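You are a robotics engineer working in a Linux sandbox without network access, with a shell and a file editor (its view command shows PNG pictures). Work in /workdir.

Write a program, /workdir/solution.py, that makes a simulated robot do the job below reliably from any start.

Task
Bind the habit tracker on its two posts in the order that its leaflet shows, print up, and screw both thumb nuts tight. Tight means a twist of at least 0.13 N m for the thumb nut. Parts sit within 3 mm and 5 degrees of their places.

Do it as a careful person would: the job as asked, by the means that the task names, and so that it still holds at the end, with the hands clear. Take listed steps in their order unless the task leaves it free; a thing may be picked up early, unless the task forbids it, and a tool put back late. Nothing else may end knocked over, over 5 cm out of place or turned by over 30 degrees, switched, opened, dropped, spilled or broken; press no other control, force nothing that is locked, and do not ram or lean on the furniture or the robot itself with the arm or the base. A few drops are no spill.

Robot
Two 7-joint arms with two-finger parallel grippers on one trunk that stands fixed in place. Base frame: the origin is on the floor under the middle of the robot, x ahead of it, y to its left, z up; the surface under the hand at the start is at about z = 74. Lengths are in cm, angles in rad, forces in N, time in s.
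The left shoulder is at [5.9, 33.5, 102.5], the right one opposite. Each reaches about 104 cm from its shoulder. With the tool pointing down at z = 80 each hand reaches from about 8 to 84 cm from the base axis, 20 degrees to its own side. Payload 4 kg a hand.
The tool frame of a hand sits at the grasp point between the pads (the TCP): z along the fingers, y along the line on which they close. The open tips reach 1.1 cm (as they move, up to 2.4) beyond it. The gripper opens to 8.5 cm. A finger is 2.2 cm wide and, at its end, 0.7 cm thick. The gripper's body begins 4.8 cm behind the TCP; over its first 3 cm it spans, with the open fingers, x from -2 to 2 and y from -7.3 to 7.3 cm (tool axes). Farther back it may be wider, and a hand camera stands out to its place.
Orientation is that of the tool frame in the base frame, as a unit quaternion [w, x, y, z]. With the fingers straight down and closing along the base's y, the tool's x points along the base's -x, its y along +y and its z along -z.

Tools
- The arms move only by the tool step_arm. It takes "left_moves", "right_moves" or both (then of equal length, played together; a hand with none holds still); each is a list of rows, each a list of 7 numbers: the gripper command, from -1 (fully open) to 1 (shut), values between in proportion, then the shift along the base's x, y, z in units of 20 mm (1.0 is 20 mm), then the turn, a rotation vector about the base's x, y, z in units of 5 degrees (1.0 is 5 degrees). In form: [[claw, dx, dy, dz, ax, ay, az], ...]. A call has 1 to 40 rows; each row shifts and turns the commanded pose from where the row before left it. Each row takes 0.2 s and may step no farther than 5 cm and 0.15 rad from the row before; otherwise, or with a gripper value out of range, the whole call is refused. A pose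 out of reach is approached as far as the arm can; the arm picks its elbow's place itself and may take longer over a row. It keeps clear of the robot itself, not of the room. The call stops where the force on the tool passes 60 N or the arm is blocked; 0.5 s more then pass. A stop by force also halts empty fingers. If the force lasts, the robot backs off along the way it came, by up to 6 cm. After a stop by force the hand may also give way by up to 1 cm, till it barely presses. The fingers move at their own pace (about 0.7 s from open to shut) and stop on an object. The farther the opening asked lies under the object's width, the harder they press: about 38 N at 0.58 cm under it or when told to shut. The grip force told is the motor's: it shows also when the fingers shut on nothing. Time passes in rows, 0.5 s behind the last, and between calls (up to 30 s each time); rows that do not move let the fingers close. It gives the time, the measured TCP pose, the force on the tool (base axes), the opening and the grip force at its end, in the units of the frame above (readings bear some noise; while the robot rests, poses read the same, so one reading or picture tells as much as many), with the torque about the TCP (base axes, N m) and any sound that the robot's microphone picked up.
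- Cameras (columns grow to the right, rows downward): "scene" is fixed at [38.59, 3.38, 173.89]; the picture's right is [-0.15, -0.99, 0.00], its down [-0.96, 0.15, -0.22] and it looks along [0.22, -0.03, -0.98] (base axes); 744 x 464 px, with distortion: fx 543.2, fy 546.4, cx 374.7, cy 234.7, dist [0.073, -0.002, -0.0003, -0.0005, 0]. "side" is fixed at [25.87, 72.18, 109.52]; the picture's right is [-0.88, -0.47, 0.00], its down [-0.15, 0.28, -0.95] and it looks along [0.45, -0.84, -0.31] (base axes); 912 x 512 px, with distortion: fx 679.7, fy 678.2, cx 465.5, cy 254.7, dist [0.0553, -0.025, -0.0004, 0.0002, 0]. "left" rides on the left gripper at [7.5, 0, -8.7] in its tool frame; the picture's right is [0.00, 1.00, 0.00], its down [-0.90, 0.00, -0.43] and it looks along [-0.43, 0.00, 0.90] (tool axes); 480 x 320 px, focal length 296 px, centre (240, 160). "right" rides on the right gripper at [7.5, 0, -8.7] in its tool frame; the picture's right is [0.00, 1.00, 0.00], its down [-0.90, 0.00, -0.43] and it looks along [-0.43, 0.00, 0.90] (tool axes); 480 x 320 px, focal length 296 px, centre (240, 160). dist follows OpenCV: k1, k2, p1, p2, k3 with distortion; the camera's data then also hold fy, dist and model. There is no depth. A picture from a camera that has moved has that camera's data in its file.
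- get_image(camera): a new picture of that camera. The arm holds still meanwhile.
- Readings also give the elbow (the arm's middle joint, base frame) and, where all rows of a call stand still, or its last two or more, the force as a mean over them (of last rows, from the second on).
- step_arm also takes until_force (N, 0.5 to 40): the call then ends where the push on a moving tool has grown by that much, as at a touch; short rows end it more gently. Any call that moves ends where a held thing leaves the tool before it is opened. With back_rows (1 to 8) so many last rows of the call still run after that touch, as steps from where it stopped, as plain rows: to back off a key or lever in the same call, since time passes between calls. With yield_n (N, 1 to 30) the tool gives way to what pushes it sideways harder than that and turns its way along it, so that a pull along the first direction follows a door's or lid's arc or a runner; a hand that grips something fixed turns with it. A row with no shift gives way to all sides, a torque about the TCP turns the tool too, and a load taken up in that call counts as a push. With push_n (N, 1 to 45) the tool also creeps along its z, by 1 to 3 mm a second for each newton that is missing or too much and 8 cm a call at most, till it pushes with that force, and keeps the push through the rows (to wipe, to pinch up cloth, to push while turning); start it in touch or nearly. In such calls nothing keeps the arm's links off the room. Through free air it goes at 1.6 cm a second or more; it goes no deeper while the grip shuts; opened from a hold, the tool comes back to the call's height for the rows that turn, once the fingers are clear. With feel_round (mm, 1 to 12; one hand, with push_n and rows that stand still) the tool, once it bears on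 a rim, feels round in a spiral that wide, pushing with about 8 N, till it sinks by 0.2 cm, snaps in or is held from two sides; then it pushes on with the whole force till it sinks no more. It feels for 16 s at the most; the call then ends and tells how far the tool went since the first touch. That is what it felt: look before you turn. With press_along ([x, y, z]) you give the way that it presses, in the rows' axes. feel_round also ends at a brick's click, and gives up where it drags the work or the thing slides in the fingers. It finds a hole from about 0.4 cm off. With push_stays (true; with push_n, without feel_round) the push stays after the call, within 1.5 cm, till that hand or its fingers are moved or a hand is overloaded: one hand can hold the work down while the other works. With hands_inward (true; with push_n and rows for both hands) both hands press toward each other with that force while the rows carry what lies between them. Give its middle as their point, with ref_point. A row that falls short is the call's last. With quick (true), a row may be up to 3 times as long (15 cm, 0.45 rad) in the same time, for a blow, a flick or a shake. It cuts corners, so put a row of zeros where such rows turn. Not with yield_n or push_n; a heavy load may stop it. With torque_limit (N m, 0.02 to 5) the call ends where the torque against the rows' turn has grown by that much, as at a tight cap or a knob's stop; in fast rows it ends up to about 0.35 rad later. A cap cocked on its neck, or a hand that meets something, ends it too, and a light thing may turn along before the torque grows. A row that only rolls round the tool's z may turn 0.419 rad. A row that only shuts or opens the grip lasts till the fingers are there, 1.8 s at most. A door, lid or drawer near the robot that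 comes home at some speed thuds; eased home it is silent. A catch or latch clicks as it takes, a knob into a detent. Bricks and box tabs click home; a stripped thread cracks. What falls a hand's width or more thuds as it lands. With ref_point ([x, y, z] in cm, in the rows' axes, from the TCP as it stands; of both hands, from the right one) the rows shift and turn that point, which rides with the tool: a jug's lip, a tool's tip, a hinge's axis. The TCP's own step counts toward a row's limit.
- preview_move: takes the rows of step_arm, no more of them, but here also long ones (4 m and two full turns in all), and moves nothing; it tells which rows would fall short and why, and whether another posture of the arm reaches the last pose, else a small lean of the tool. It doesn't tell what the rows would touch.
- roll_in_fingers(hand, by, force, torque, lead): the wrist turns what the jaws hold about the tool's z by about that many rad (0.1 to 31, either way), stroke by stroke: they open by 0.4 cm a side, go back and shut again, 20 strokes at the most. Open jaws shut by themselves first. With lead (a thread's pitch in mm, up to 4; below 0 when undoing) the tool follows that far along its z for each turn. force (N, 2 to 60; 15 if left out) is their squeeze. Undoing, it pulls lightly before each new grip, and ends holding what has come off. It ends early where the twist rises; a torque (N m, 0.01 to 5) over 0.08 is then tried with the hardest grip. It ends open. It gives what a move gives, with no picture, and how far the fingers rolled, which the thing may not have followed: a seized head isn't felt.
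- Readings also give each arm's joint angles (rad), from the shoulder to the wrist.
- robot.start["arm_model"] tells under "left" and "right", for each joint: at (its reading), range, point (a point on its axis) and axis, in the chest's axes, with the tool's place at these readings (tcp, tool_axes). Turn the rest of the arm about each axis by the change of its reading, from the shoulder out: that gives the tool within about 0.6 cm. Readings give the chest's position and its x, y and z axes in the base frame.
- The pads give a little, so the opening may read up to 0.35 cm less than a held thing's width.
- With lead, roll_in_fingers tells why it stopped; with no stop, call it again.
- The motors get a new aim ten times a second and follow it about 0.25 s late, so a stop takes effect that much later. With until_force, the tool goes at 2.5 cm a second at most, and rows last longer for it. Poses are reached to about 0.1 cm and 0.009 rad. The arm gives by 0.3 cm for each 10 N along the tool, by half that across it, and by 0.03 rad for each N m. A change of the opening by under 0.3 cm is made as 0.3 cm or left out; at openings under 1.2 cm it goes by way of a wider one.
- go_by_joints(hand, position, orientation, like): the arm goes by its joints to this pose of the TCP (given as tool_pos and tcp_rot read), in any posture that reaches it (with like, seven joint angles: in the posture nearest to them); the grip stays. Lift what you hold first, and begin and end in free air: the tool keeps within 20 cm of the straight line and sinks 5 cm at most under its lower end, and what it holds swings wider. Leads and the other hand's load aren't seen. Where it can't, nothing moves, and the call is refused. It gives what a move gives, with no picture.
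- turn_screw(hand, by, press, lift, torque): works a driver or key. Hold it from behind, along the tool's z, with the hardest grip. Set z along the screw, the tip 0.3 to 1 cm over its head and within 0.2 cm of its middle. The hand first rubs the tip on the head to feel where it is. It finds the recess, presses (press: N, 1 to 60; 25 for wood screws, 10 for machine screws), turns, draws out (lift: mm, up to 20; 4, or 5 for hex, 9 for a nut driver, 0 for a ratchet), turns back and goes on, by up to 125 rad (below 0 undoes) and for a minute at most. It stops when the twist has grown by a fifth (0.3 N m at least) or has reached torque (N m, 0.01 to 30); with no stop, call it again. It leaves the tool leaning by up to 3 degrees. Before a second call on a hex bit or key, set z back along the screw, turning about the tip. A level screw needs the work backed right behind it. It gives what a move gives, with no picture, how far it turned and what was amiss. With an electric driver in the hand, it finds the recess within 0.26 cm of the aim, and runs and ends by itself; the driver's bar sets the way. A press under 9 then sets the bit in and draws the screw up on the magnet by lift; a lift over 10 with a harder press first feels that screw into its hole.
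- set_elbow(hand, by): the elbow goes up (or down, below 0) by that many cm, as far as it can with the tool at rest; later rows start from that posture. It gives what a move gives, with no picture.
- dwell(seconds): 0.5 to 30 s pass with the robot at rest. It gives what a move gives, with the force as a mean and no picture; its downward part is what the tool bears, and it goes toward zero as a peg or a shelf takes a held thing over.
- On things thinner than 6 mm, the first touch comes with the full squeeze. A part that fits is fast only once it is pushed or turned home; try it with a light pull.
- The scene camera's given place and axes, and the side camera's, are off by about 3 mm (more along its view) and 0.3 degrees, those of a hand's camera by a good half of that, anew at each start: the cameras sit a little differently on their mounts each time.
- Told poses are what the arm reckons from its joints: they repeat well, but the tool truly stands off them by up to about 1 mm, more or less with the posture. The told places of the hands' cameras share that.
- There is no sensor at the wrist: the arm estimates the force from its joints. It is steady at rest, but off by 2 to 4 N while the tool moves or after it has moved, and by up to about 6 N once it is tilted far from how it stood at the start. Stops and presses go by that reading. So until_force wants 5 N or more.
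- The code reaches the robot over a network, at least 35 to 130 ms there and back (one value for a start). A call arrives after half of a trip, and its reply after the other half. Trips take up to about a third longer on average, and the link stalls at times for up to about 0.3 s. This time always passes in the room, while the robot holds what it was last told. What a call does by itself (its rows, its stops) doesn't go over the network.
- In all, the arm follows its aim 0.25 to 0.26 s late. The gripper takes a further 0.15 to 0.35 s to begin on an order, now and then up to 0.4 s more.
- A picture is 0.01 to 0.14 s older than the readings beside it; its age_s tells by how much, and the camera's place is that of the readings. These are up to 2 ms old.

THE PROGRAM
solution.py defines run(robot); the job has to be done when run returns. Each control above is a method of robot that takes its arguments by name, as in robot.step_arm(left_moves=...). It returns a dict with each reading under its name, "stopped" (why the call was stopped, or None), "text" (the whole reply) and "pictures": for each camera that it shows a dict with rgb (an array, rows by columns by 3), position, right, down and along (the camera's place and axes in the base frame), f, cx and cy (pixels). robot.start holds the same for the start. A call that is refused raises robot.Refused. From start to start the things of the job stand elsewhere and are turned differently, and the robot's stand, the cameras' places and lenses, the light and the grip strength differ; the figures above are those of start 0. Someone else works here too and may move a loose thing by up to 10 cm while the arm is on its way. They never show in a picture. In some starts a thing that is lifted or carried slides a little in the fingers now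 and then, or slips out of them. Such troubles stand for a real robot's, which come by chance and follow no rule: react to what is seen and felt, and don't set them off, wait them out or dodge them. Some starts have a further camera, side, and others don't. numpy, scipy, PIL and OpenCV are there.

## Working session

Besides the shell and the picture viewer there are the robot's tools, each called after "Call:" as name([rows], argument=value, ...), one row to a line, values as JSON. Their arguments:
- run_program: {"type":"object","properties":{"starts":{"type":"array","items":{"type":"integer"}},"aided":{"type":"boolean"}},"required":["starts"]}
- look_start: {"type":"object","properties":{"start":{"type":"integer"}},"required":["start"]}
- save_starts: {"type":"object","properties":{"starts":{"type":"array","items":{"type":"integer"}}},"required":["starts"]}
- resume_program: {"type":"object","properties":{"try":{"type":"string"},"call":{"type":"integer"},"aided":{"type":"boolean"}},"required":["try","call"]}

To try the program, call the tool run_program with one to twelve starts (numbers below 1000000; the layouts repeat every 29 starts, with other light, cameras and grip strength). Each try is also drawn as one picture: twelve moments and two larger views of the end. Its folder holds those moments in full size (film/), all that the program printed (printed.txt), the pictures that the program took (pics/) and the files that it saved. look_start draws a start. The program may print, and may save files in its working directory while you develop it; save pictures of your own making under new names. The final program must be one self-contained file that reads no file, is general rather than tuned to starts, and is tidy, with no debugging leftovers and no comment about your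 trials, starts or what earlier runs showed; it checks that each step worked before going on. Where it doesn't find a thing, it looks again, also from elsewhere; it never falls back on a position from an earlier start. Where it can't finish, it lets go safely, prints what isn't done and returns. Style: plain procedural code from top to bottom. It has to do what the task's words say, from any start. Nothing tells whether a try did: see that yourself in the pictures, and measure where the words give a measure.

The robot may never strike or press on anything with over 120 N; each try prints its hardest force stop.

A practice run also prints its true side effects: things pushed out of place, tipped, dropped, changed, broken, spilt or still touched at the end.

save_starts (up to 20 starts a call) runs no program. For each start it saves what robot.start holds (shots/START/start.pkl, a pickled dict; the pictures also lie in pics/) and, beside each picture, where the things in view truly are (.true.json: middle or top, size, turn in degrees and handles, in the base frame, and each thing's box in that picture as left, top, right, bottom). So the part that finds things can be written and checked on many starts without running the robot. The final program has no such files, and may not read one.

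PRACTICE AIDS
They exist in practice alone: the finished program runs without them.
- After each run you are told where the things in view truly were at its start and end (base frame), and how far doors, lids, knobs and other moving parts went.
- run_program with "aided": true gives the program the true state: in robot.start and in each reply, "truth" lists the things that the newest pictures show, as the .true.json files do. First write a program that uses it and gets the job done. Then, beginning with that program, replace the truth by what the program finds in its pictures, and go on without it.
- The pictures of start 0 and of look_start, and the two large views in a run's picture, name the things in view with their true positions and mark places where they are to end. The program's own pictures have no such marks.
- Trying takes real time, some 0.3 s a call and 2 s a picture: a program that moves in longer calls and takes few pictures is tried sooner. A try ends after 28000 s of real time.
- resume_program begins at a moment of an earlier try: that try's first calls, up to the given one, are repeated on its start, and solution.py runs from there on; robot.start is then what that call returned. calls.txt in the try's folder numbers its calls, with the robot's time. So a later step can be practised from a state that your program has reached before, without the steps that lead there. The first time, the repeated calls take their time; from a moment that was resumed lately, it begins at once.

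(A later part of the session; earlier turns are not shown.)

View /workdir/dev/ov0.png

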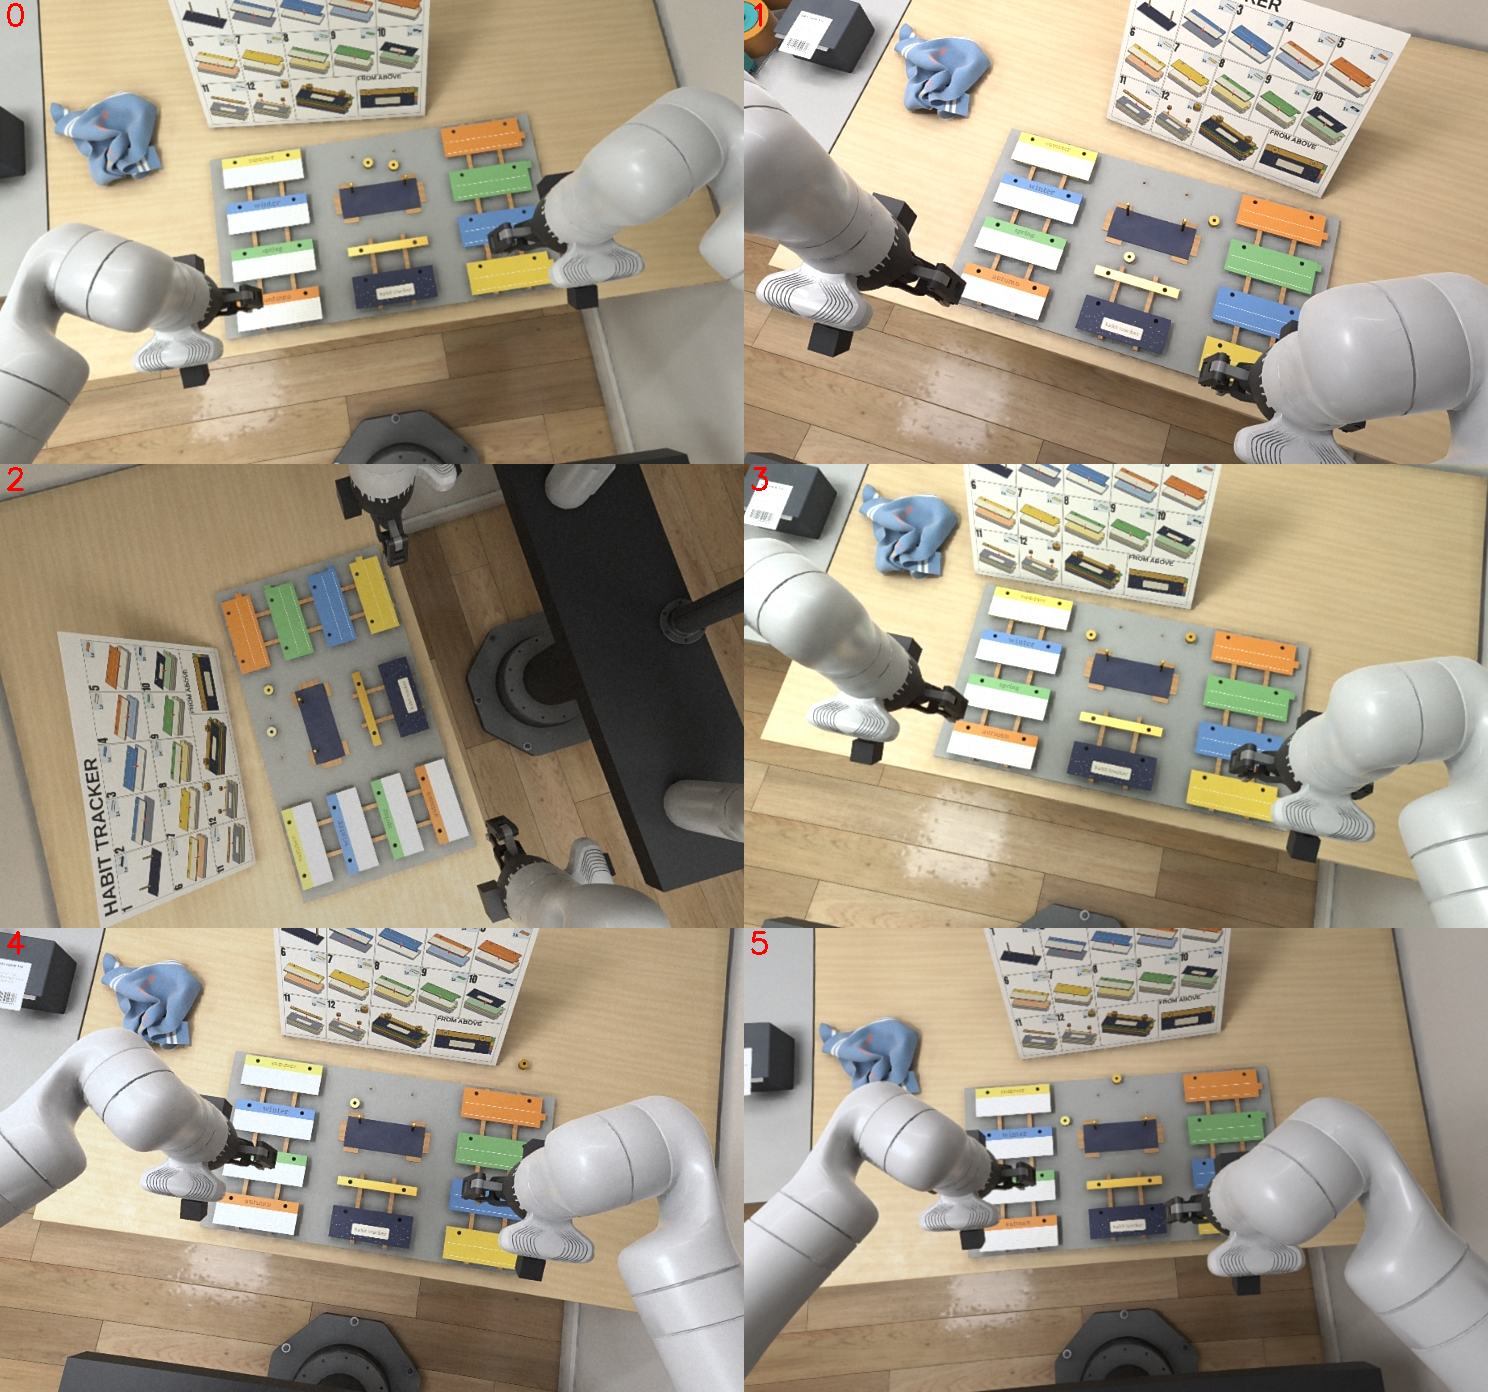

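View /workdir/dev/ov1.png

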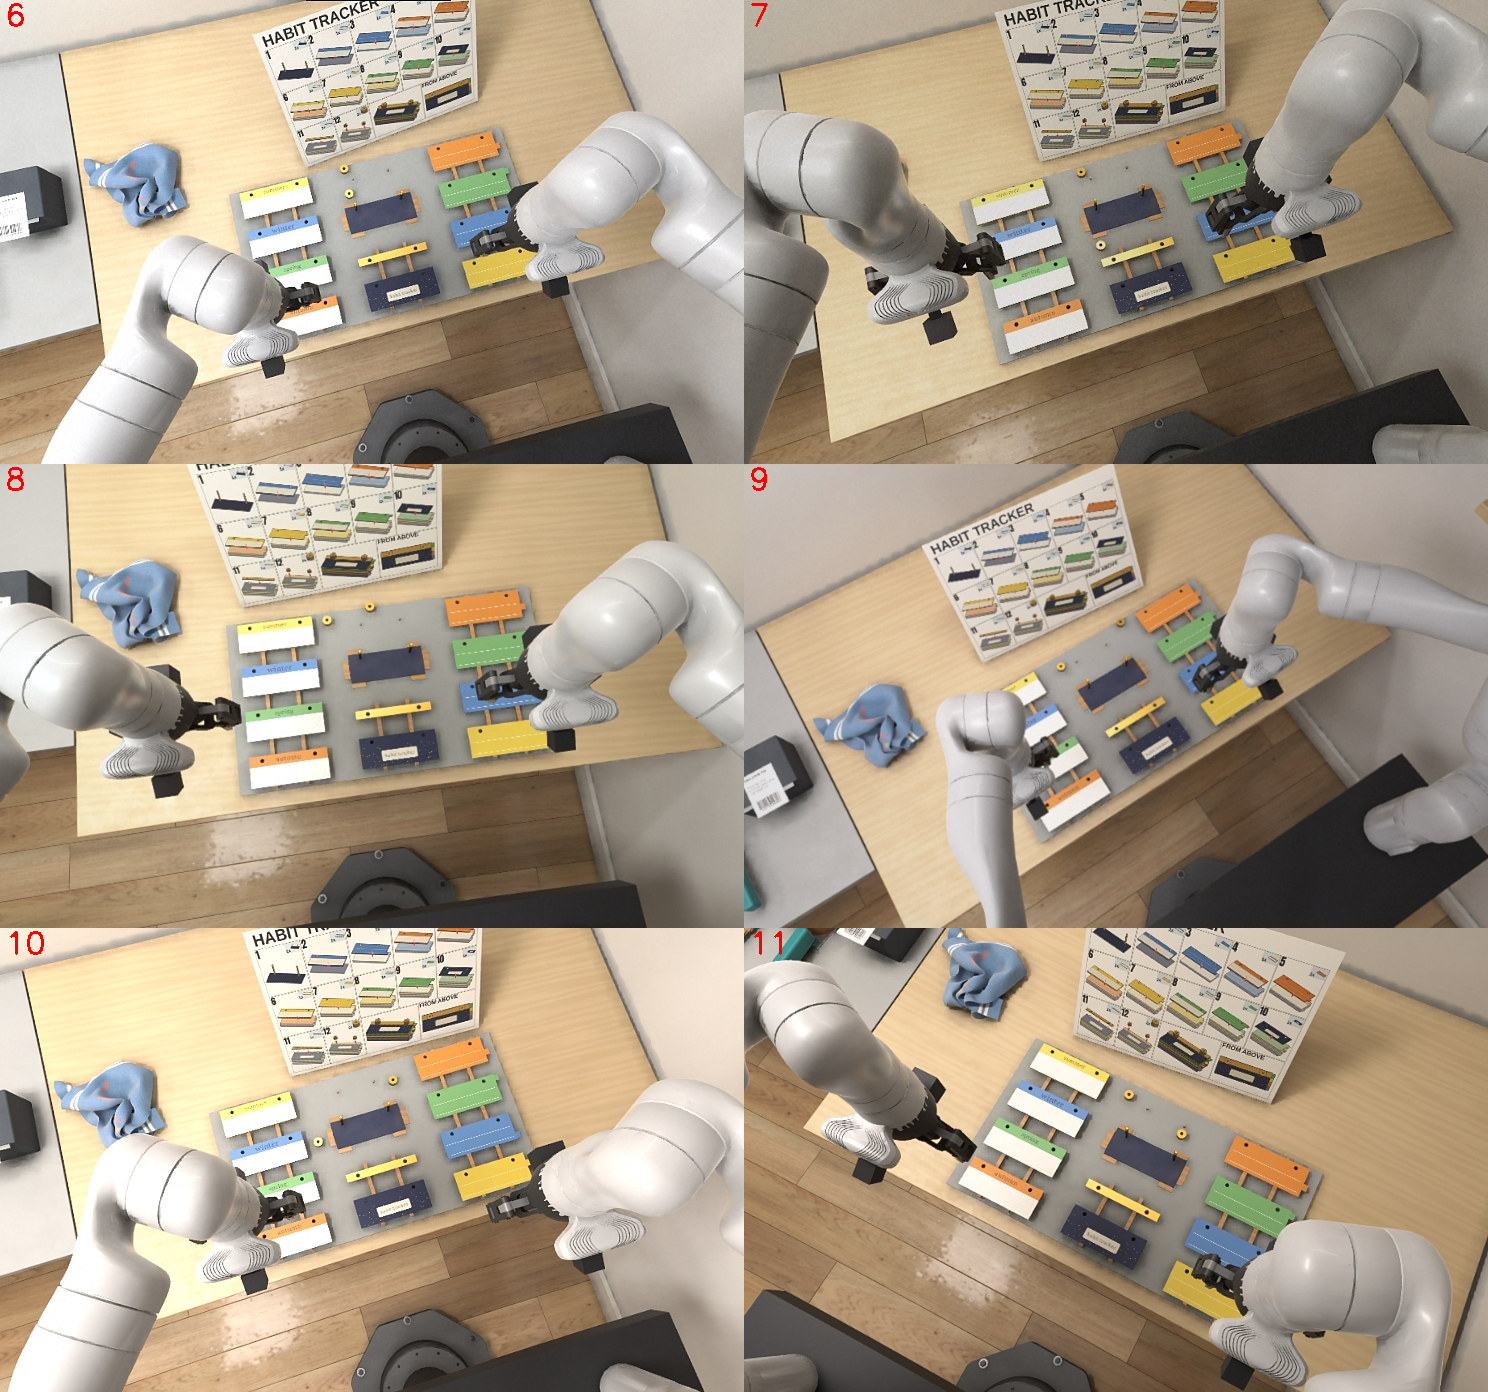

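View /workdir/dev/ov2.png

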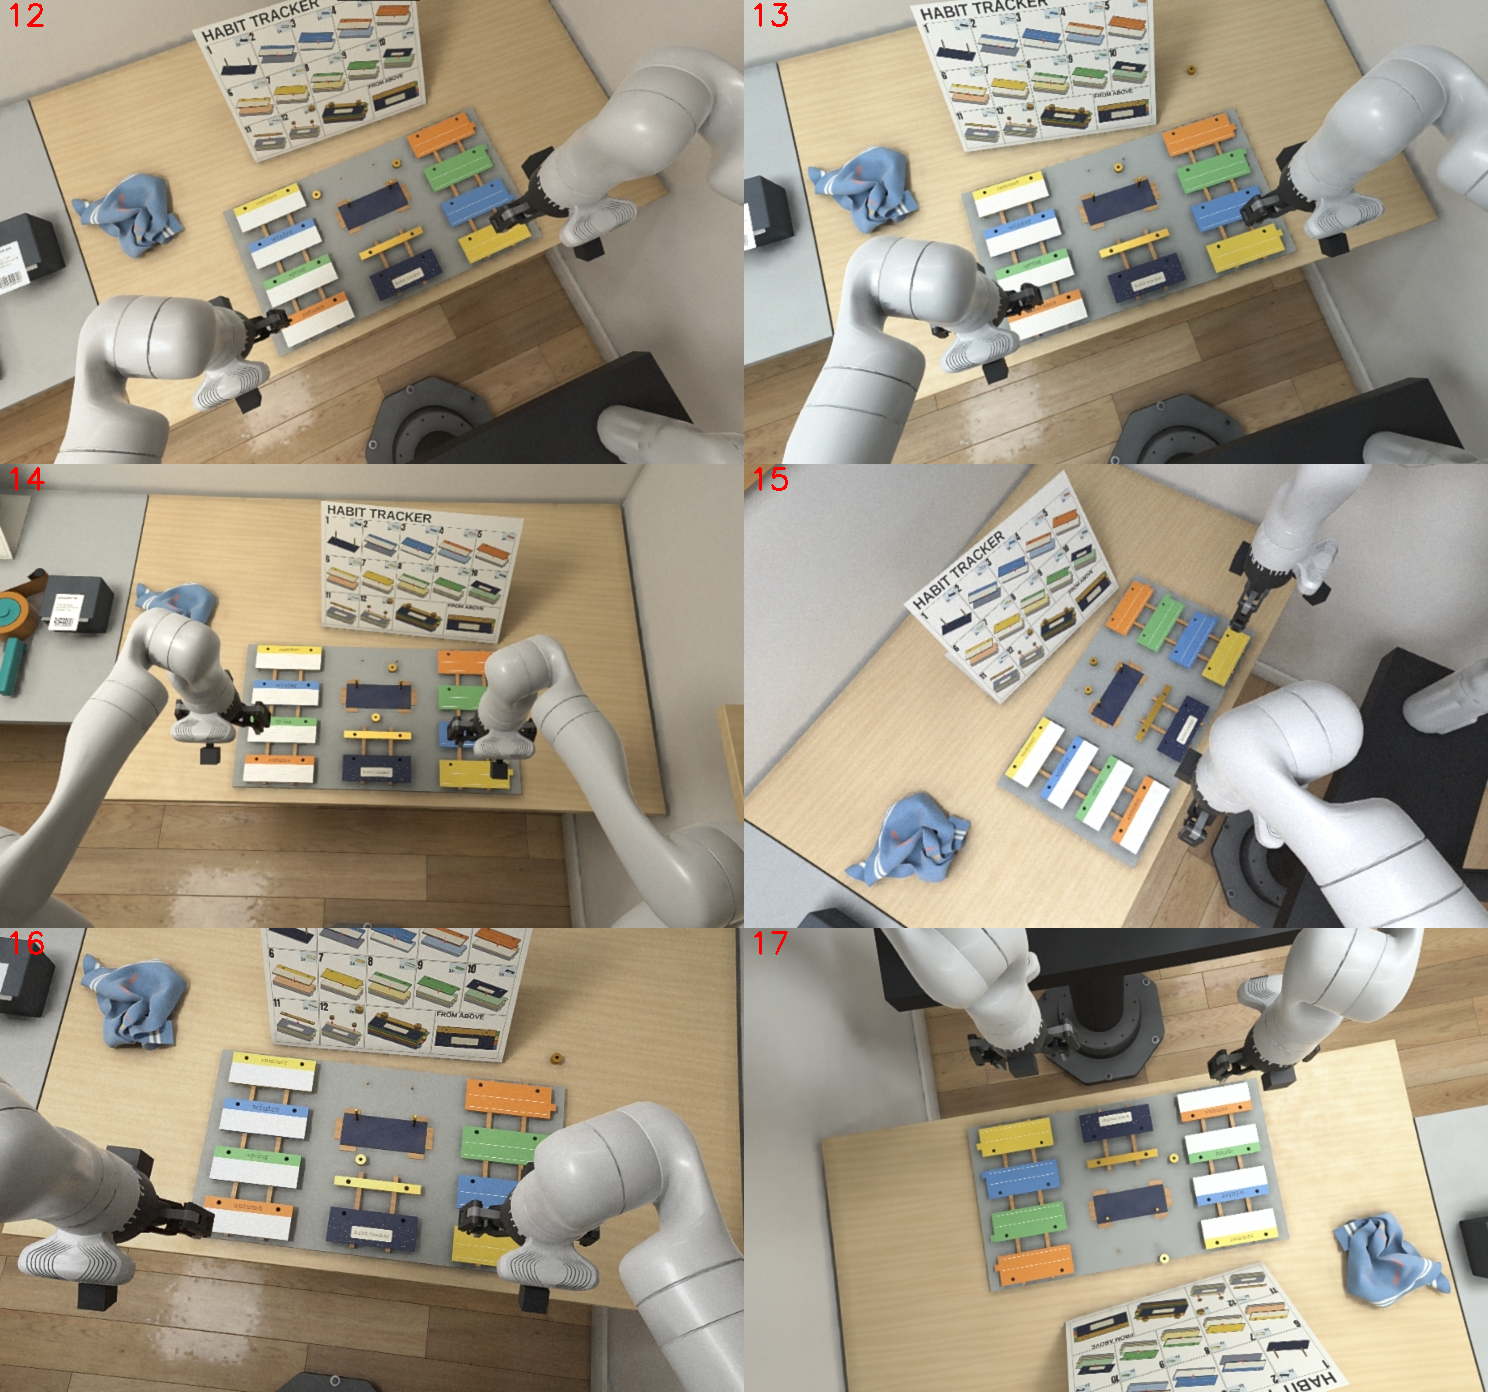

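View /workdir/dev/ov3.png

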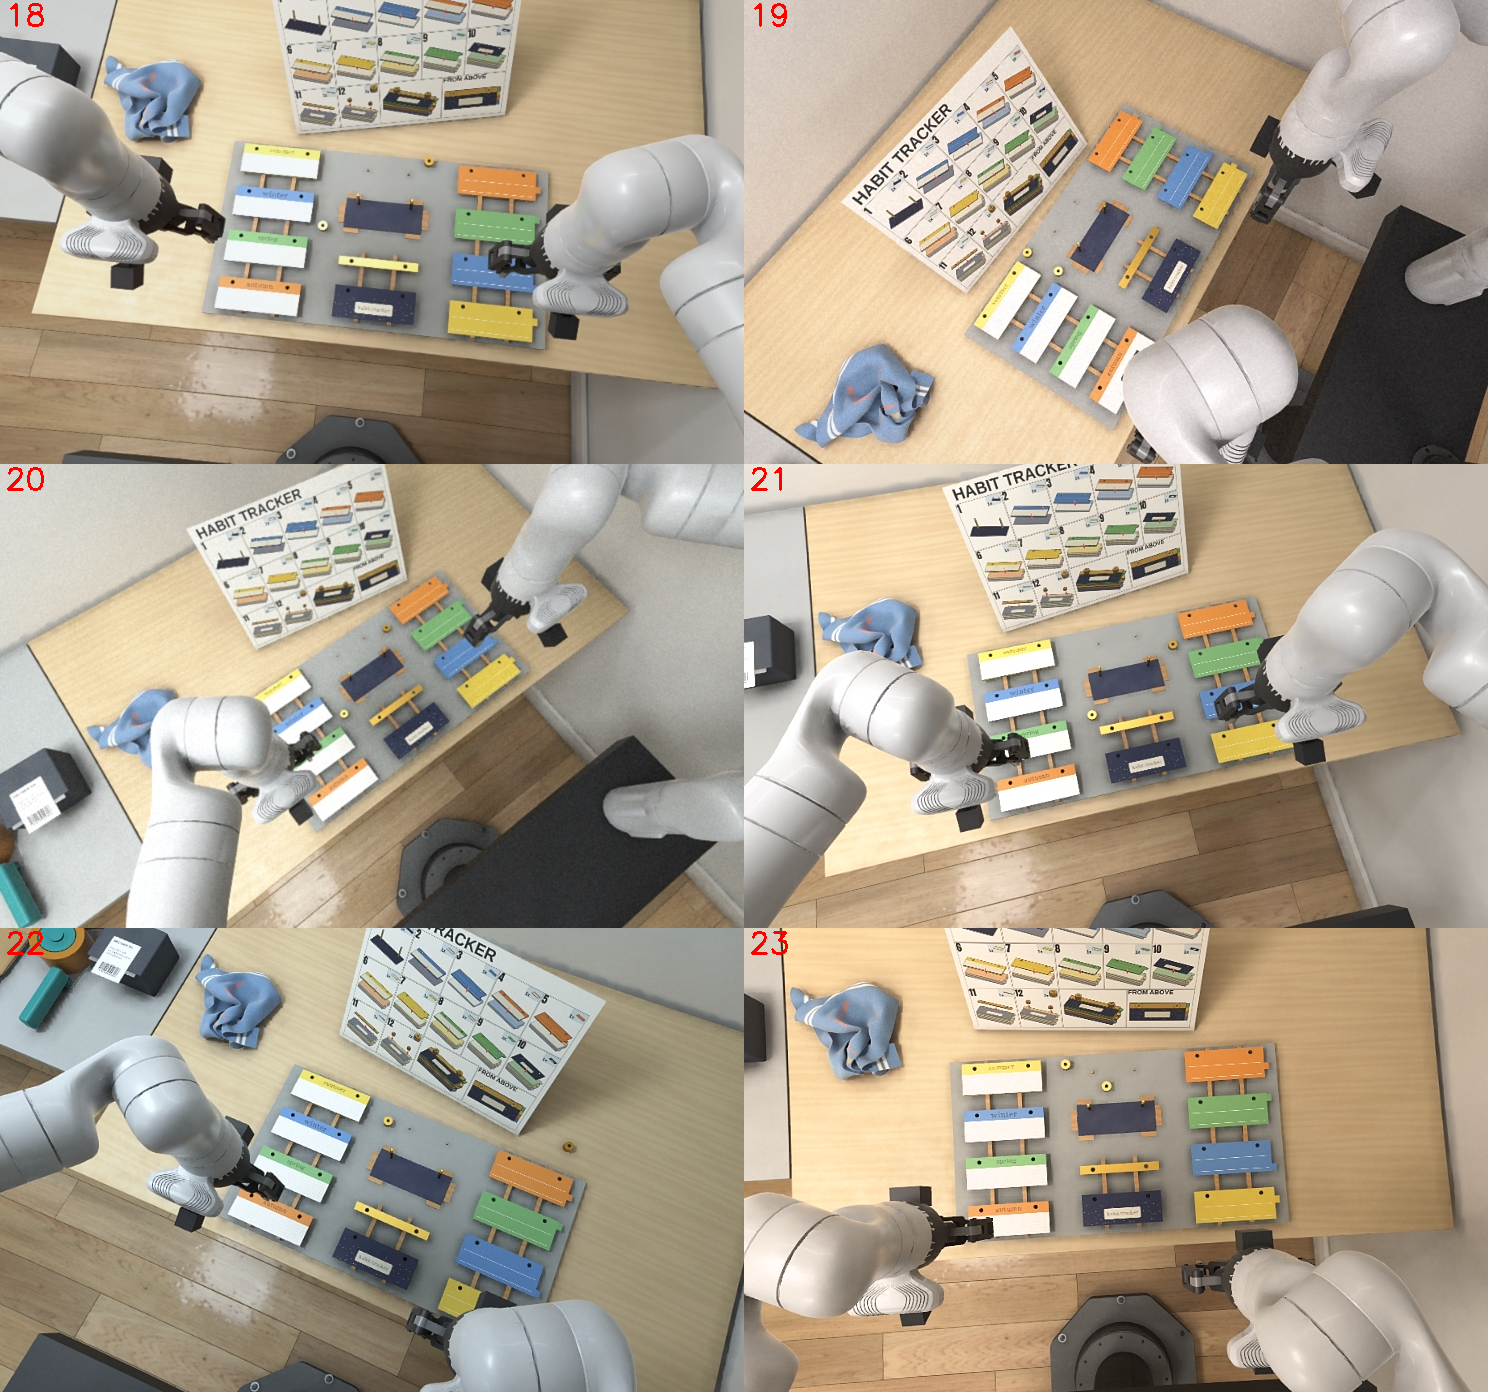

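View /workdir/dev/ov4.png

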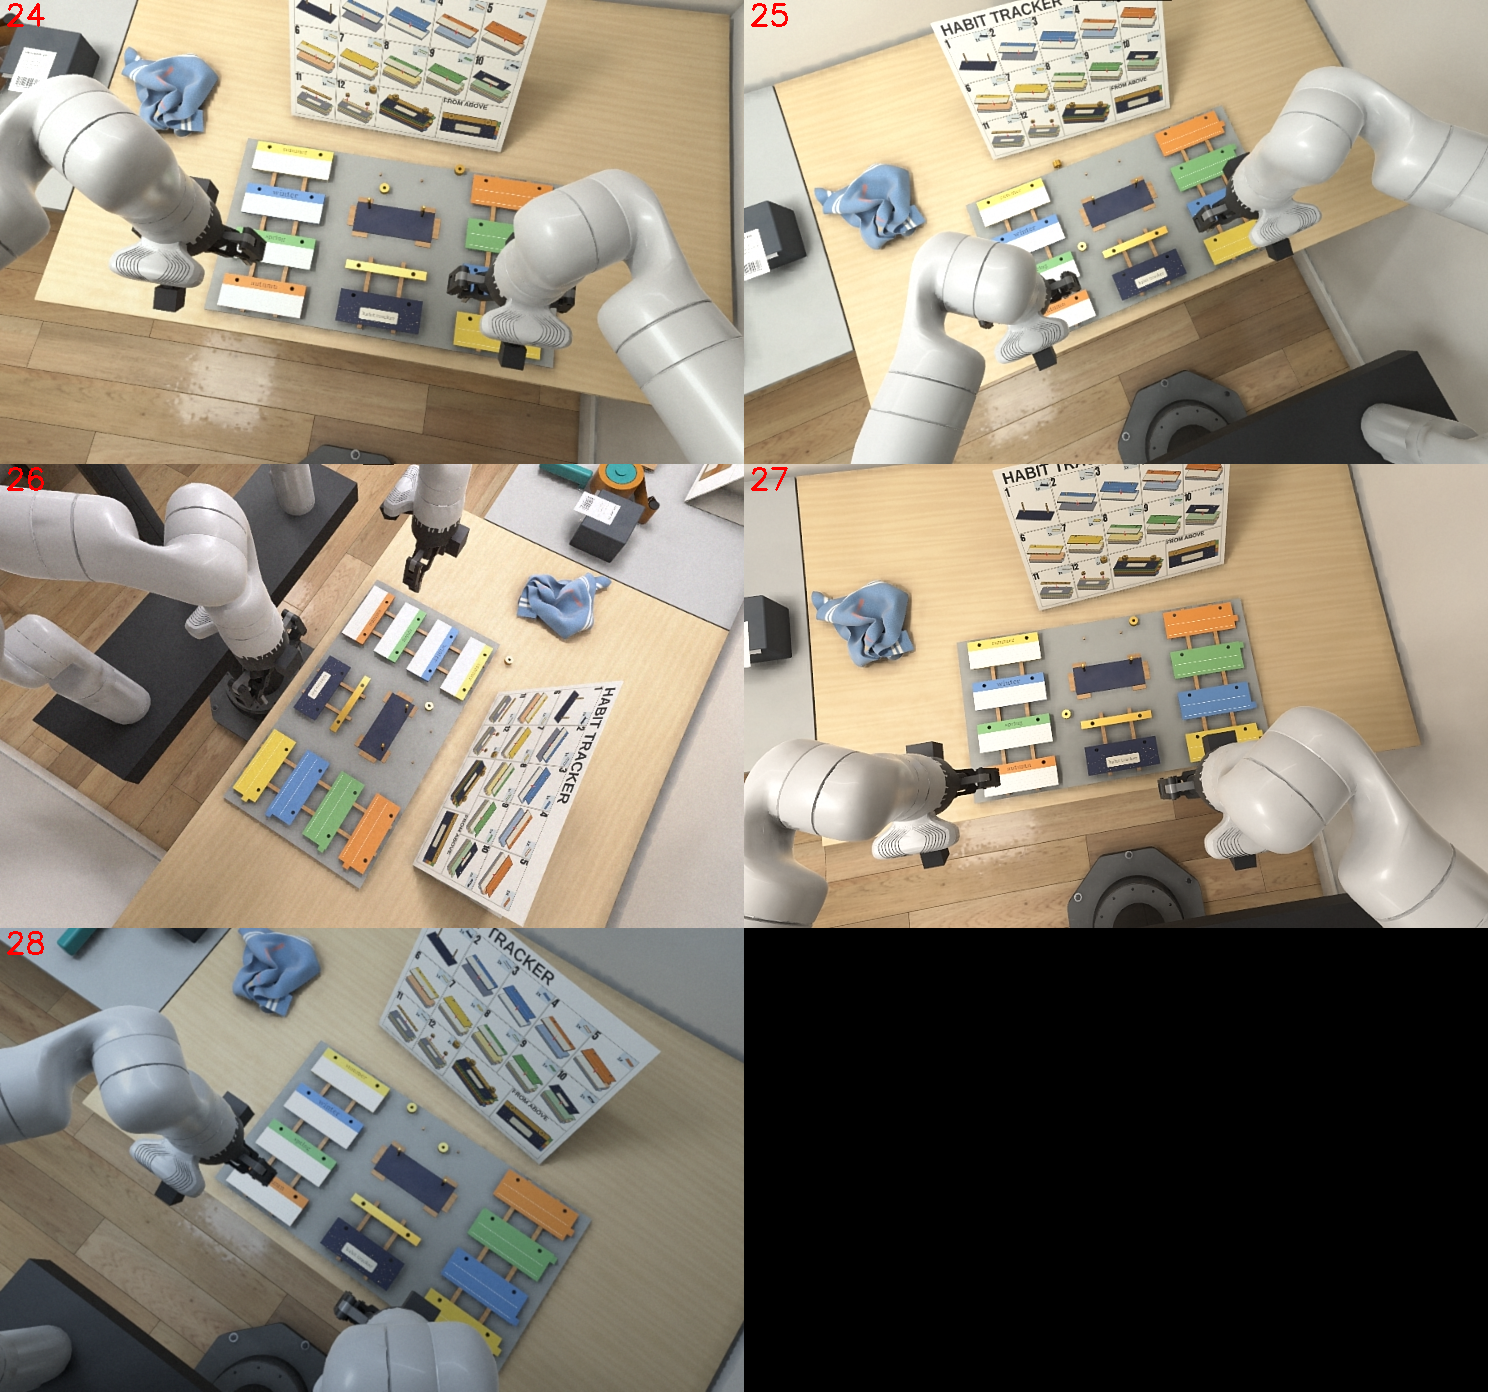

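```bash
cd /workdir; cat > dev/lib0.py <<'E'
import numpy as np, cv2, pickle, time
from scipy.spatial.transform import Rotation as Rot

class W: pass
def setup(robot):
    W.robot=robot; W.last=robot.start; W.grip={'left':-1.0,'right':-1.0}; W.n=0
def pose(h):
    q=W.last[h+'_tcp_rot']
    return np.array(W.last[h+'_tool_pos'],float), Rot.from_quat([q[1],q[2],q[3],q[0]]).as_matrix()
DOWN=np.diag([-1.,1,-1])
def ori(yaw,lean=(0,0,0)):
    return Rot.from_rotvec(np.radians(lean)).as_matrix()@Rot.from_euler('z',yaw,degrees=True).as_matrix()@DOWN
def rows(h,p,R,step=3.0):
    p0,R0=pose(h)
    d=np.array(p)-p0; r=Rot.from_matrix(R@R0.T).as_rotvec()
    n=max(1,int(np.ceil(max(np.linalg.norm(d)/step,np.linalg.norm(r)/0.13))))
    return [[W.grip[h],*(d/n/2).tolist(),*(np.degrees(r)/n/5).tolist()]]*n
def show(h,tag=''):
    r=W.last
    print(tag,h,'t',r['time_s'],r[h+'_tool_pos'],r[h+'_tcp_rot'],'F',r[h+'_force'],'M',r[h+'_moment'],'gap',r[h+'_finger_gap'],r[h+'_grasp_force'],'stop',r['stopped'])
def go(h,p,R=None,step=3.0,**k):
    if R is None: R=pose(h)[1]
    rr=rows(h,p,R,step)
    while rr:
        W.last=W.robot.step_arm(**{h+'_moves':rr[:40]},**k); rr=rr[40:]
    show(h,'go %s'%np.round(p,2))
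def grip(h,gap):
    W.grip[h]=float(np.clip(1-2*gap/8.5,-1,1))
    W.last=W.robot.step_arm(**{h+'_moves':[[W.grip[h],0,0,0,0,0,0]]*2}); show(h,'grip %s'%gap)
def pic(c,tag=''):
    r=W.robot.get_image(camera=c)
    p=r['pictures'][c]
    W.n+=1
    rec=dict(pic=p,last={k:v for k,v in W.last.items() if k!='pictures'},truth=r.get('truth'),cam=c)
    pickle.dump(rec,open('d%03d_%s_%s.pkl'%(W.n,c,tag),'wb'))
    return p
E
cat > dev/e1.py <<'E'
def run(robot):
    setup(robot)
    print(robot.start.keys())
    go('left',[50,30,98],ori(0))
    print(W.last['text']); print(W.last.keys(), list(W.last['pictures']))
    r=robot.get_image(camera='left'); print(r.keys()); print(r['text'])
    go('right',[45,-35,100],ori(0))
    pic('scene','clear')
    go('left',[67.8,18.6,88],ori(-90)); pic('left','a')
    print(W.last['left_joint angles'])
    go('left',[67.8,18.6,81],ori(-90)); pic('left','b')
    grip('left',7.0); pic('left','c'); pic('side','c')
    go('left',[67.8,18.6,90],ori(-90))
    go('left',[67.9,-2.4,90],ori(-90,(-15,0,0))); pic('left','post1')
    go('left',[67.9,-2.4,84],ori(-90,(-15,0,0))); pic('left','post2')
    go('left',[60,0,90],ori(-90,(-15,0,0)))
    go('left',[66,0,86],ori(0,(0,-20,0))); pic('left','post3')
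    go('left',[70,0,92],ori(0,(0,-40,0))); pic('left','leaf')
    go('left',[55,0,100],ori(0,(0,-40,0))); pic('left','leaf2')
    go('left',[55,-2,84],ori(0)); pic('left','spine')
    go('left',[50,30,98],ori(0))
    go('right',[59,-23.8,86],ori(90)); pic('right','tab')
    print(W.last['right_joint angles'])
    go('right',[59,-23.8,81],ori(90)); pic('right','tab2')
    go('right',[59,-23.8,90],ori(90))
    go('right',[73.7,-5.9,84],ori(30,(8,-15,0))); pic('right','nut')
    go('right',[73.7,-5.9,80],ori(30,(8,-15,0))); pic('right','nut2')
    go('right',[73.7,-5.9,90],ori(30,(8,-15,0)))
E
cat dev/lib0.py dev/e1.py > solution.py
```

```text
(no output)
```

Call:
run_program(starts=[0], aided=true)

```text
start 0: the program ran to its end; ended at 32 s after 36 calls; force stops 0; side effects: none; picture: runs/003_start0/film.png
truly, at the start (base frame, cm): blue page block middle [67.8, 18.6, 75.9], turned -90.0 degrees; blue tab card middle [59.0, -23.8, 75.7], turned -90.0 degrees; orange page block middle [50.2, 18.6, 75.9], turned -90.0 degrees; orange tab card middle [76.6, -23.8, 75.7], turned -90.0 degrees; yellow page block middle [76.6, 18.6, 75.9], turned -90.0 degrees; yellow tab card middle [50.2, -23.8, 75.7], turned -90.0 degrees; green page block middle [59.0, 18.6, 75.9], turned -90.0 degrees; green tab card middle [67.8, -23.8, 75.7], turned -90.0 degrees; starry front cover middle [50.9, -2.4, 75.7], turned -90.0 degrees; spine bar middle [58.4, -2.4, 75.7], turned -90.0 degrees; thumb nut middle [74.9, -1.2, 75.4], turned 89.0 degrees; thumb nut middle [73.7, -5.9, 75.4], turned -80.0 degrees; binding project board middle [63.4, -2.4, 74.8], turned -90.0 degrees; tracker back cover middle [67.9, -2.4, 77.3], turned -90.0 degrees
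truly, at the end (base frame, cm): blue page block middle [67.8, 18.6, 75.9], turned -90.0 degrees; blue tab card middle [59.0, -23.8, 75.7], turned -90.0 degrees; orange page block middle [50.2, 18.6, 75.9], turned -90.0 degrees; orange tab card middle [76.6, -23.8, 75.7], turned -90.0 degrees; yellow page block middle [76.6, 18.6, 75.9], turned -90.0 degrees; yellow tab card middle [50.2, -23.8, 75.7], turned -90.0 degrees; green page block middle [59.0, 18.6, 75.9], turned -90.0 degrees; green tab card middle [67.8, -23.8, 75.7], turned -90.0 degrees; starry front cover middle [50.9, -2.4, 75.7], turned -90.0 degrees; spine bar middle [58.4, -2.4, 75.7], turned -90.0 degrees; thumb nut middle [74.9, -1.2, 75.4], turned 89.0 degrees; thumb nut middle [73.7, -5.9, 75.4], turned -80.0 degrees; tracker back cover middle [67.9, -2.4, 77.3], turned -90.0 degrees; binding project board middle [63.4, -2.4, 74.8], turned -90.0 degrees; binding leaflet middle [94.7, 6.3, 87.3], turned -95.0 degrees
[-0.02, 0.07, 0.1] gap 7.04 0.1 stop None
go [67.9 -2.4 90. ] left t 9.1 [60.42, 23.12, 92.06] [0.002, 0.444, 0.896, -0.002] F [-0.8, 0.4, 0.7] M [-0.11, -0.08, 0.18] gap 7.04 0.0 stop None
go [67.9 -2.4 84. ] left t 9.9 [60.42, 22.18, 91.79] [0.007, 0.452, 0.892, -0.005] F [0.2, 1.7, 0.5] M [-0.27, 0.18, 0.19] gap 7.04 0.0 stop None
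go [60  0 90] left t 10.8 [60.25, 21.22, 91.69] [0.011, 0.459, 0.888, -0.004] F [1.6, 0.6, -1.5] M [-0.18, 0.28, 0.22] gap 7.04 0.0 stop None
go [66  0 86] left t 13.0 [65.99, 0.01, 86.0] [0.173, 0.0, 0.985, -0.001] F [0.8, 0.5, 0.2] M [-0.05, 0.31, 0.1] gap 7.04 0.0 stop None
go [70  0 92] left t 14.4 [70.03, -0.02, 92.09] [0.341, -0.001, 0.94, -0.001] F [1.0, -0.5, -1.8] M [-0.01, -0.09, 0.26] gap 7.04 0.1 stop None
go [ 55   0 100] left t 16.2 [54.91, 0.04, 100.0] [0.345, 0.003, 0.939, 0.0] F [3.9, -1.5, -1.2] M [0.05, 0.51, 0.32] gap 7.04 0.0 stop None
go [55 -2 84] left t 18.2 [55.08, -2.02, 83.9] [-0.001, -0.002, 1.0, 0.002] F [1.4, 1.1, -0.3] M [-0.24, 0.17, 0.03] gap 7.04 0.2 stop None
go [50 30 98] left t 22.0 [50.03, 29.92, 97.94] [0.001, 0.003, 1.0, -0.002] F [0.6, -0.8, -0.3] M [0.0, 0.01, 0.15] gap 7.04 0.1 stop None
go [ 59.  -23.8  86. ] right t 23.8 [49.76, -23.58, 102.21] [0.006, -0.06, 0.998, -0.005] F [1.0, -1.8, 0.3] M [0.26, 0.37, 0.0] gap 8.53 0.2 stop stopped in row 3 (right hand): the arm was blocked (upper arm on something outside); the commanded pose is now the measured one
[-0.105, 0.389, -0.469, 1.497, 0.192, 1.29, 2.875]
go [ 59.  -23.8  81. ] right t 25.1 [51.26, -23.56, 98.92] [0.005, -0.177, 0.984, -0.005] F [0.0, -2.5, -0.4] M [0.45, 0.08, 0.07] gap 8.53 0.2 stop stopped in row 4 (right hand): the arm was blocked (upper arm on something outside); the commanded pose is now the measured one
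go [ 59.  -23.8  90. ] right t 26.9 [51.2, -22.0, 99.19] [0.012, -0.195, 0.981, -0.009] F [-0.3, -2.3, -0.1] M [0.3, 0.04, -0.05] gap 8.53 0.0 stop stopped in row 2 (right hand): the arm was blocked (upper arm on something outside); the commanded pose is now the measured one
go [73.7 -5.9 84. ] right t 29.7 [73.79, -5.93, 83.96] [0.142, -0.255, 0.956, 0.033] F [0.0, -3.0, 0.9] M [0.25, 0.14, 0.18] gap 8.53 0.0 stop None
go [73.7 -5.9 80. ] right t 30.7 [73.61, -5.9, 80.02] [0.144, -0.258, 0.955, 0.033] F [0.0, -1.7, 0.4] M [0.24, 0.22, 0.09] gap 8.53 0.1 stop None
go [73.7 -5.9 90. ] right t 32.1 [73.71, -5.88, 90.04] [0.145, -0.254, 0.956, 0.033] F [1.0, -1.2, -1.2] M [0.03, 0.2, 0.18] gap 8.53 0.0 stop None
```

```bash
cd /workdir; ls runs/003_start0 runs/003_start0/pics; cat runs/003_start0/printed.txt | cut -c1-260 | head -90
```

```text
runs/003_start0:
calls.txt
d001_scene_clear.pkl
d002_left_a.pkl
d003_left_b.pkl
d004_left_c.pkl
d005_side_c.pkl
d006_left_post1.pkl
d007_left_post2.pkl
d008_left_post3.pkl
d009_left_leaf.pkl
d010_left_leaf2.pkl
d011_left_spine.pkl
d012_right_tab.pkl
d013_right_tab2.pkl
d014_right_nut.pkl
d015_right_nut2.pkl
film
film.png
pics
printed.txt
solution.py

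runs/003_start0/pics:
000_left.json
000_left.png
000_right.json
000_right.png
000_scene.json
000_scene.png
000_side.json
000_side.png
002_left.json
002_left.png
004_scene.json
004_scene.png
006_left.json
006_left.png
008_left.json
008_left.png
010_left.json
010_left.png
012_side.json
012_side.png
015_left.json
015_left.png
017_left.json
017_left.png
021_left.json
021_left.png
023_left.json
023_left.png
025_left.json
025_left.png
028_left.json
028_left.png
032_right.json
032_right.png
034_right.json
034_right.png
038_right.json
038_right.png
040_right.json
040_right.png
dict_keys(['stopped', 'text', 'time_s', 'left_tool_pos', 'left_tcp_rot', 'left_force', 'left_moment', 'left_finger_gap', 'left_grasp_force', 'left_joint angles', 'left_elbow', 'right_tool_pos', 'right_tcp_rot', 'right_force', 'right_moment', 'right_finger_gap'
go [50 30 98] left t 1.2 [49.97, 30.0, 97.99] [0.001, 0.0, 1.0, -0.002] F [0.6, -0.8, 0.0] M [0.06, 0.03, 0.2] gap 8.53 0.1 stop None
time_s: 1.2
left_tool_pos: [49.97, 30.0, 97.99]
left_tcp_rot: [0.001, 0.0, 1.0, -0.002]
left_force: [0.6, -0.8, 0.0]
left_moment: [0.06, 0.03, 0.2]
left_finger_gap: 8.53
left_grasp_force: 0.1
left_joint angles: [-0.403, 0.463, -0.693, 1.599, 0.309, 1.192, 2.789]
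left_elbow: [22.72, 40.91, 140.28]
right_tool_pos: [50.39, -20.33, 103.84]
right_tcp_rot: [0.0, 0.0, 1.0, 0.0]
right_force: [0.1, -0.3, 0.0]
right_moment: [0.07, 0.05, 0.0]
right_finger_gap: 8.53
right_grasp_force: 0.1
right_joint angles: [-0.087, 0.435, -0.564, 1.398, 0.232, 1.375, 2.662]
right_elbow: [23.3, -35.2, 140.78]
left joints allow a turn about the tool's z of: [1.047, -6.283]
chest position: [0.0, -0.01, 102.48]
chest axes: [[1.0, 0.0, 0.0], [0.0, 1.0, 0.0], [0.0, 0.0, 1.0]]
dict_keys(['stopped', 'text', 'time_s', 'left_tool_pos', 'left_tcp_rot', 'left_force', 'left_moment', 'left_finger_gap', 'left_grasp_force', 'left_joint angles', 'left_elbow', 'right_tool_pos', 'right_tcp_rot', 'right_force', 'right_moment', 'right_finger_gap'
dict_keys(['stopped', 'text', 'taken', 'truth', 'pictures'])
taken
go [ 45 -35 100] right t 2.4 [49.02, -23.74, 102.78] [-0.001, -0.002, 1.0, 0.0] F [-0.1, -1.6, -0.8] M [0.32, -0.02, 0.08] gap 8.53 0.0 stop stopped in row 3 (right hand): the arm was blocked; the commanded pose is now the measured one
go [67.8 18.6 88. ] left t 5.1 [60.39, 23.31, 92.06] [0.001, 0.443, 0.896, 0.0] F [-0.1, -1.2, 0.3] M [0.07, 0.07, 0.1] gap 8.53 0.0 stop None
[-0.297, 1.454, -2.039, 1.276, 1.593, 2.049, 3.058]
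go [67.8 18.6 81. ] left t 6.0 [60.38, 23.27, 92.14] [0.001, 0.443, 0.896, 0.002] F [0.1, -0.3, -0.7] M [-0.01, 0.06, 0.12] gap 8.53 0.1 stop None
grip 7.0 left t 7.4 [60.4, 23.32, 92.11] [0.0, 0.443, 0.896, 0.001] F [0.1, -0.2, -0.7] M [-0.03, 0.06, 0.11] gap 7.04 0.0 stop None
go [67.8 18.6 90. ] left t 8.3 [60.4, 23.32, 92.12] [0.001, 0.443, 0.896, 0.002] F [0.1, -0.2, -0.8] M [-0.02, 0.07, 0.1] gap 7.04 0.1 stop None
go [67.9 -2.4 90. ] left t 9.1 [60.42, 23.12, 92.06] [0.002, 0.444, 0.896, -0.002] F [-0.8, 0.4, 0.7] M [-0.11, -0.08, 0.18] gap 7.04 0.0 stop None
go [67.9 -2.4 84. ] left t 9.9 [60.42, 22.18, 91.79] [0.007, 0.452, 0.892, -0.005] F [0.2, 1.7, 0.5] M [-0.27, 0.18, 0.19] gap 7.04 0.0 stop None
go [60  0 90] left t 10.8 [60.25, 21.22, 91.69] [0.011, 0.459, 0.888, -0.004] F [1.6, 0.6, -1.5] M [-0.18, 0.28, 0.22] gap 7.04 0.0 stop None
go [66  0 86] left t 13.0 [65.99, 0.01, 86.0] [0.173, 0.0, 0.985, -0.001] F [0.8, 0.5, 0.2] M [-0.05, 0.31, 0.1] gap 7.04 0.0 stop None
go [70  0 92] left t 14.4 [70.03, -0.02, 92.09] [0.341, -0.001, 0.94, -0.001] F [1.0, -0.5, -1.8] M [-0.01, -0.09, 0.26] gap 7.04 0.1 stop None
go [ 55   0 100] left t 16.2 [54.91, 0.04, 100.0] [0.345, 0.003, 0.939, 0.0] F [3.9, -1.5, -1.2] M [0.05, 0.51, 0.32] gap 7.04 0.0 stop None
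go [55 -2 84] left t 18.2 [55.08, -2.02, 83.9] [-0.001, -0.002, 1.0, 0.002] F [1.4, 1.1, -0.3] M [-0.24, 0.17, 0.03] gap 7.04 0.2 stop None
go [50 30 98] left t 22.0 [50.03, 29.92, 97.94] [0.001, 0.003, 1.0, -0.002] F [0.6, -0.8, -0.3] M [0.0, 0.01, 0.15] gap 7.04 0.1 stop None
go [ 59.  -23.8  86. ] right t 23.8 [49.76, -23.58, 102.21] [0.006, -0.06, 0.998, -0.005] F [1.0, -1.8, 0.3] M [0.26, 0.37, 0.0] gap 8.53 0.2 stop stopped in row 3 (right hand): the arm was blocked (upper arm on something outside); the commanded pose is now th
[-0.105, 0.389, -0.469, 1.497, 0.192, 1.29, 2.875]
go [ 59.  -23.8  81. ] right t 25.1 [51.26, -23.56, 98.92] [0.005, -0.177, 0.984, -0.005] F [0.0, -2.5, -0.4] M [0.45, 0.08, 0.07] gap 8.53 0.2 stop stopped in row 4 (right hand): the arm was blocked (upper arm on something outside); the commanded pose is now 
go [ 59.  -23.8  90. ] right t 26.9 [51.2, -22.0, 99.19] [0.012, -0.195, 0.981, -0.009] F [-0.3, -2.3, -0.1] M [0.3, 0.04, -0.05] gap 8.53 0.0 stop stopped in row 2 (right hand): the arm was blocked (upper arm on something outside); the commanded pose is now t
go [73.7 -5.9 84. ] right t 29.7 [73.79, -5.93, 83.96] [0.142, -0.255, 0.956, 0.033] F [0.0, -3.0, 0.9] M [0.25, 0.14, 0.18] gap 8.53 0.0 stop None
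go [73.7 -5.9 80. ] right t 30.7 [73.61, -5.9, 80.02] [0.144, -0.258, 0.955, 0.033] F [0.0, -1.7, 0.4] M [0.24, 0.22, 0.09] gap 8.53 0.1 stop None
go [73.7 -5.9 90. ] right t 32.1 [73.71, -5.88, 90.04] [0.145, -0.254, 0.956, 0.033] F [1.0, -1.2, -1.2] M [0.03, 0.2, 0.18] gap 8.53 0.0 stop None
```

View /workdir/runs/003_start0/film.png

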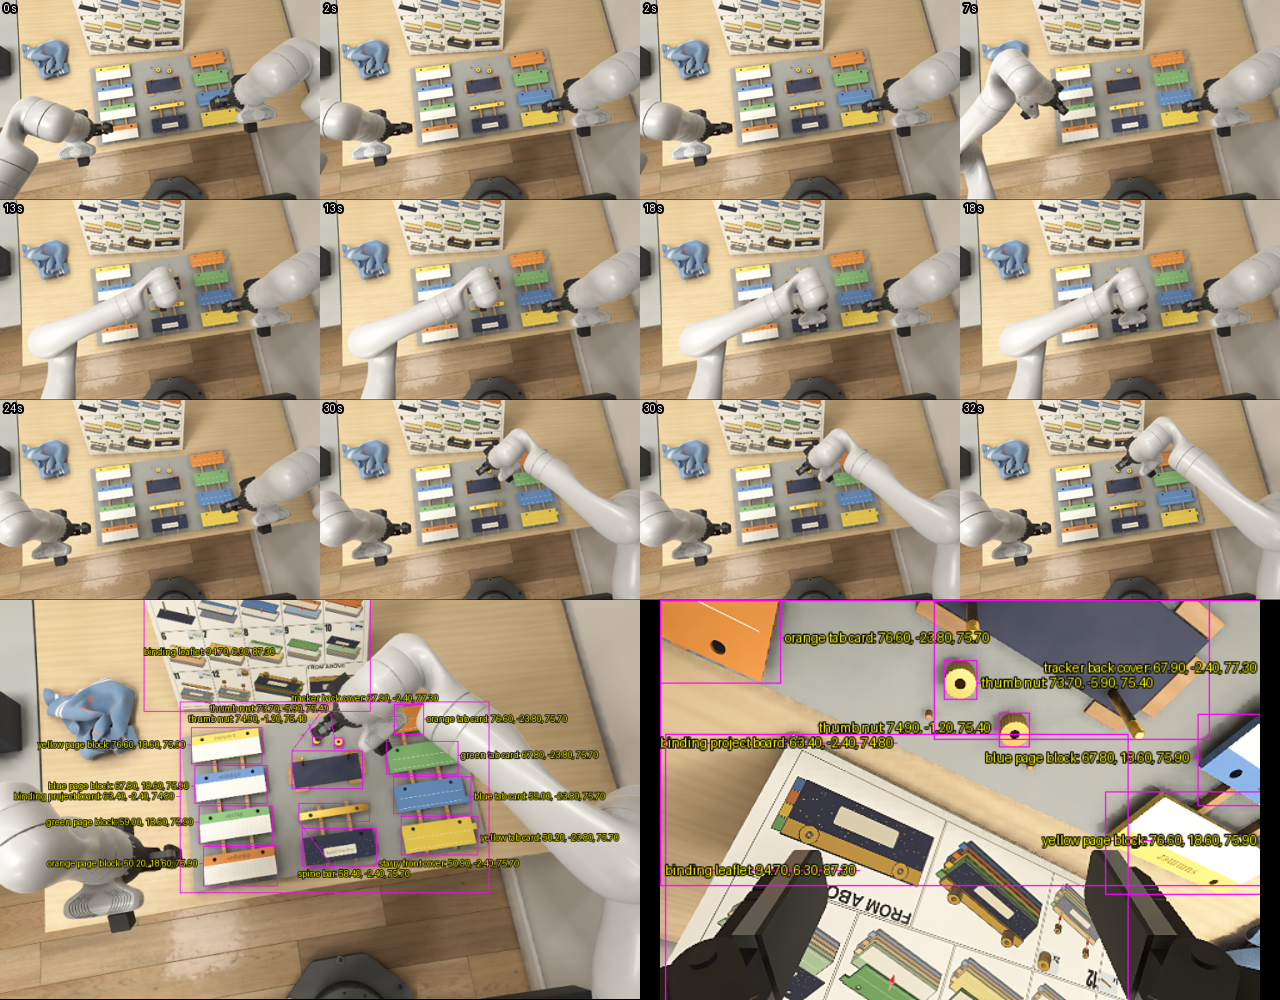

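```bash
cd /workdir; cat runs/003_start0/calls.txt | cut -c1-200 | head -20; cat > dev/mont.py <<'E'
import sys, cv2, numpy as np
def mont(files,out,cols=2,scale=1.5):
    ims=[]
    for f in files:
        im=cv2.imread(f) if isinstance(f,str) else f
        im=cv2.resize(im,(int(480*scale),int(320*scale)),interpolation=cv2.INTER_CUBIC)
        if isinstance(f,str): cv2.putText(im,f.split('/')[-1],(5,18),0,0.55,(0,0,255),2)
        ims.append(im)
    while len(ims)%cols: ims.append(ims[0]*0)
    cv2.imwrite(out,np.vstack([np.hstack(ims[i:i+cols]) for i in range(0,len(ims),cols)]))
if __name__=='__main__':
    mont(sys.argv[4:],sys.argv[1],int(sys.argv[2]),float(sys.argv[3]))
E
cd runs/003_start0/pics; python3 /workdir/dev/mont.py /workdir/dev/m.png 2 1.5 021_left.png 023_left.png 025_left.png 028_left.png 038_right.png 040_right.png
cd /workdir; python3 - <<'E'
import cv2,numpy as np
ims=[cv2.resize(cv2.imread(f'shots/{s}/pics/000_side.png'),(608,341)) for s in (1,2,3,4,5,6,7,9)]
cv2.imwrite('dev/m2.png',np.vstack([np.hstack(ims[i:i+2]) for i in range(0,8,2)]))
E
```

```text
1 1.2 s step_arm
2 1.3 s get_image
3 2.4 s step_arm
4 2.5 s get_image
5 5.1 s step_arm
6 5.2 s get_image
7 6.0 s step_arm
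8 6.0 s get_image
9 7.4 s step_arm
10 7.5 s get_image
11 7.5 s get_image
12 8.3 s step_arm
13 9.1 s step_arm
14 9.2 s get_image
15 9.9 s step_arm
16 10.0 s get_image
17 10.8 s step_arm
18 13.0 s step_arm
19 13.0 s get_image
20 14.4 s step_arm
```

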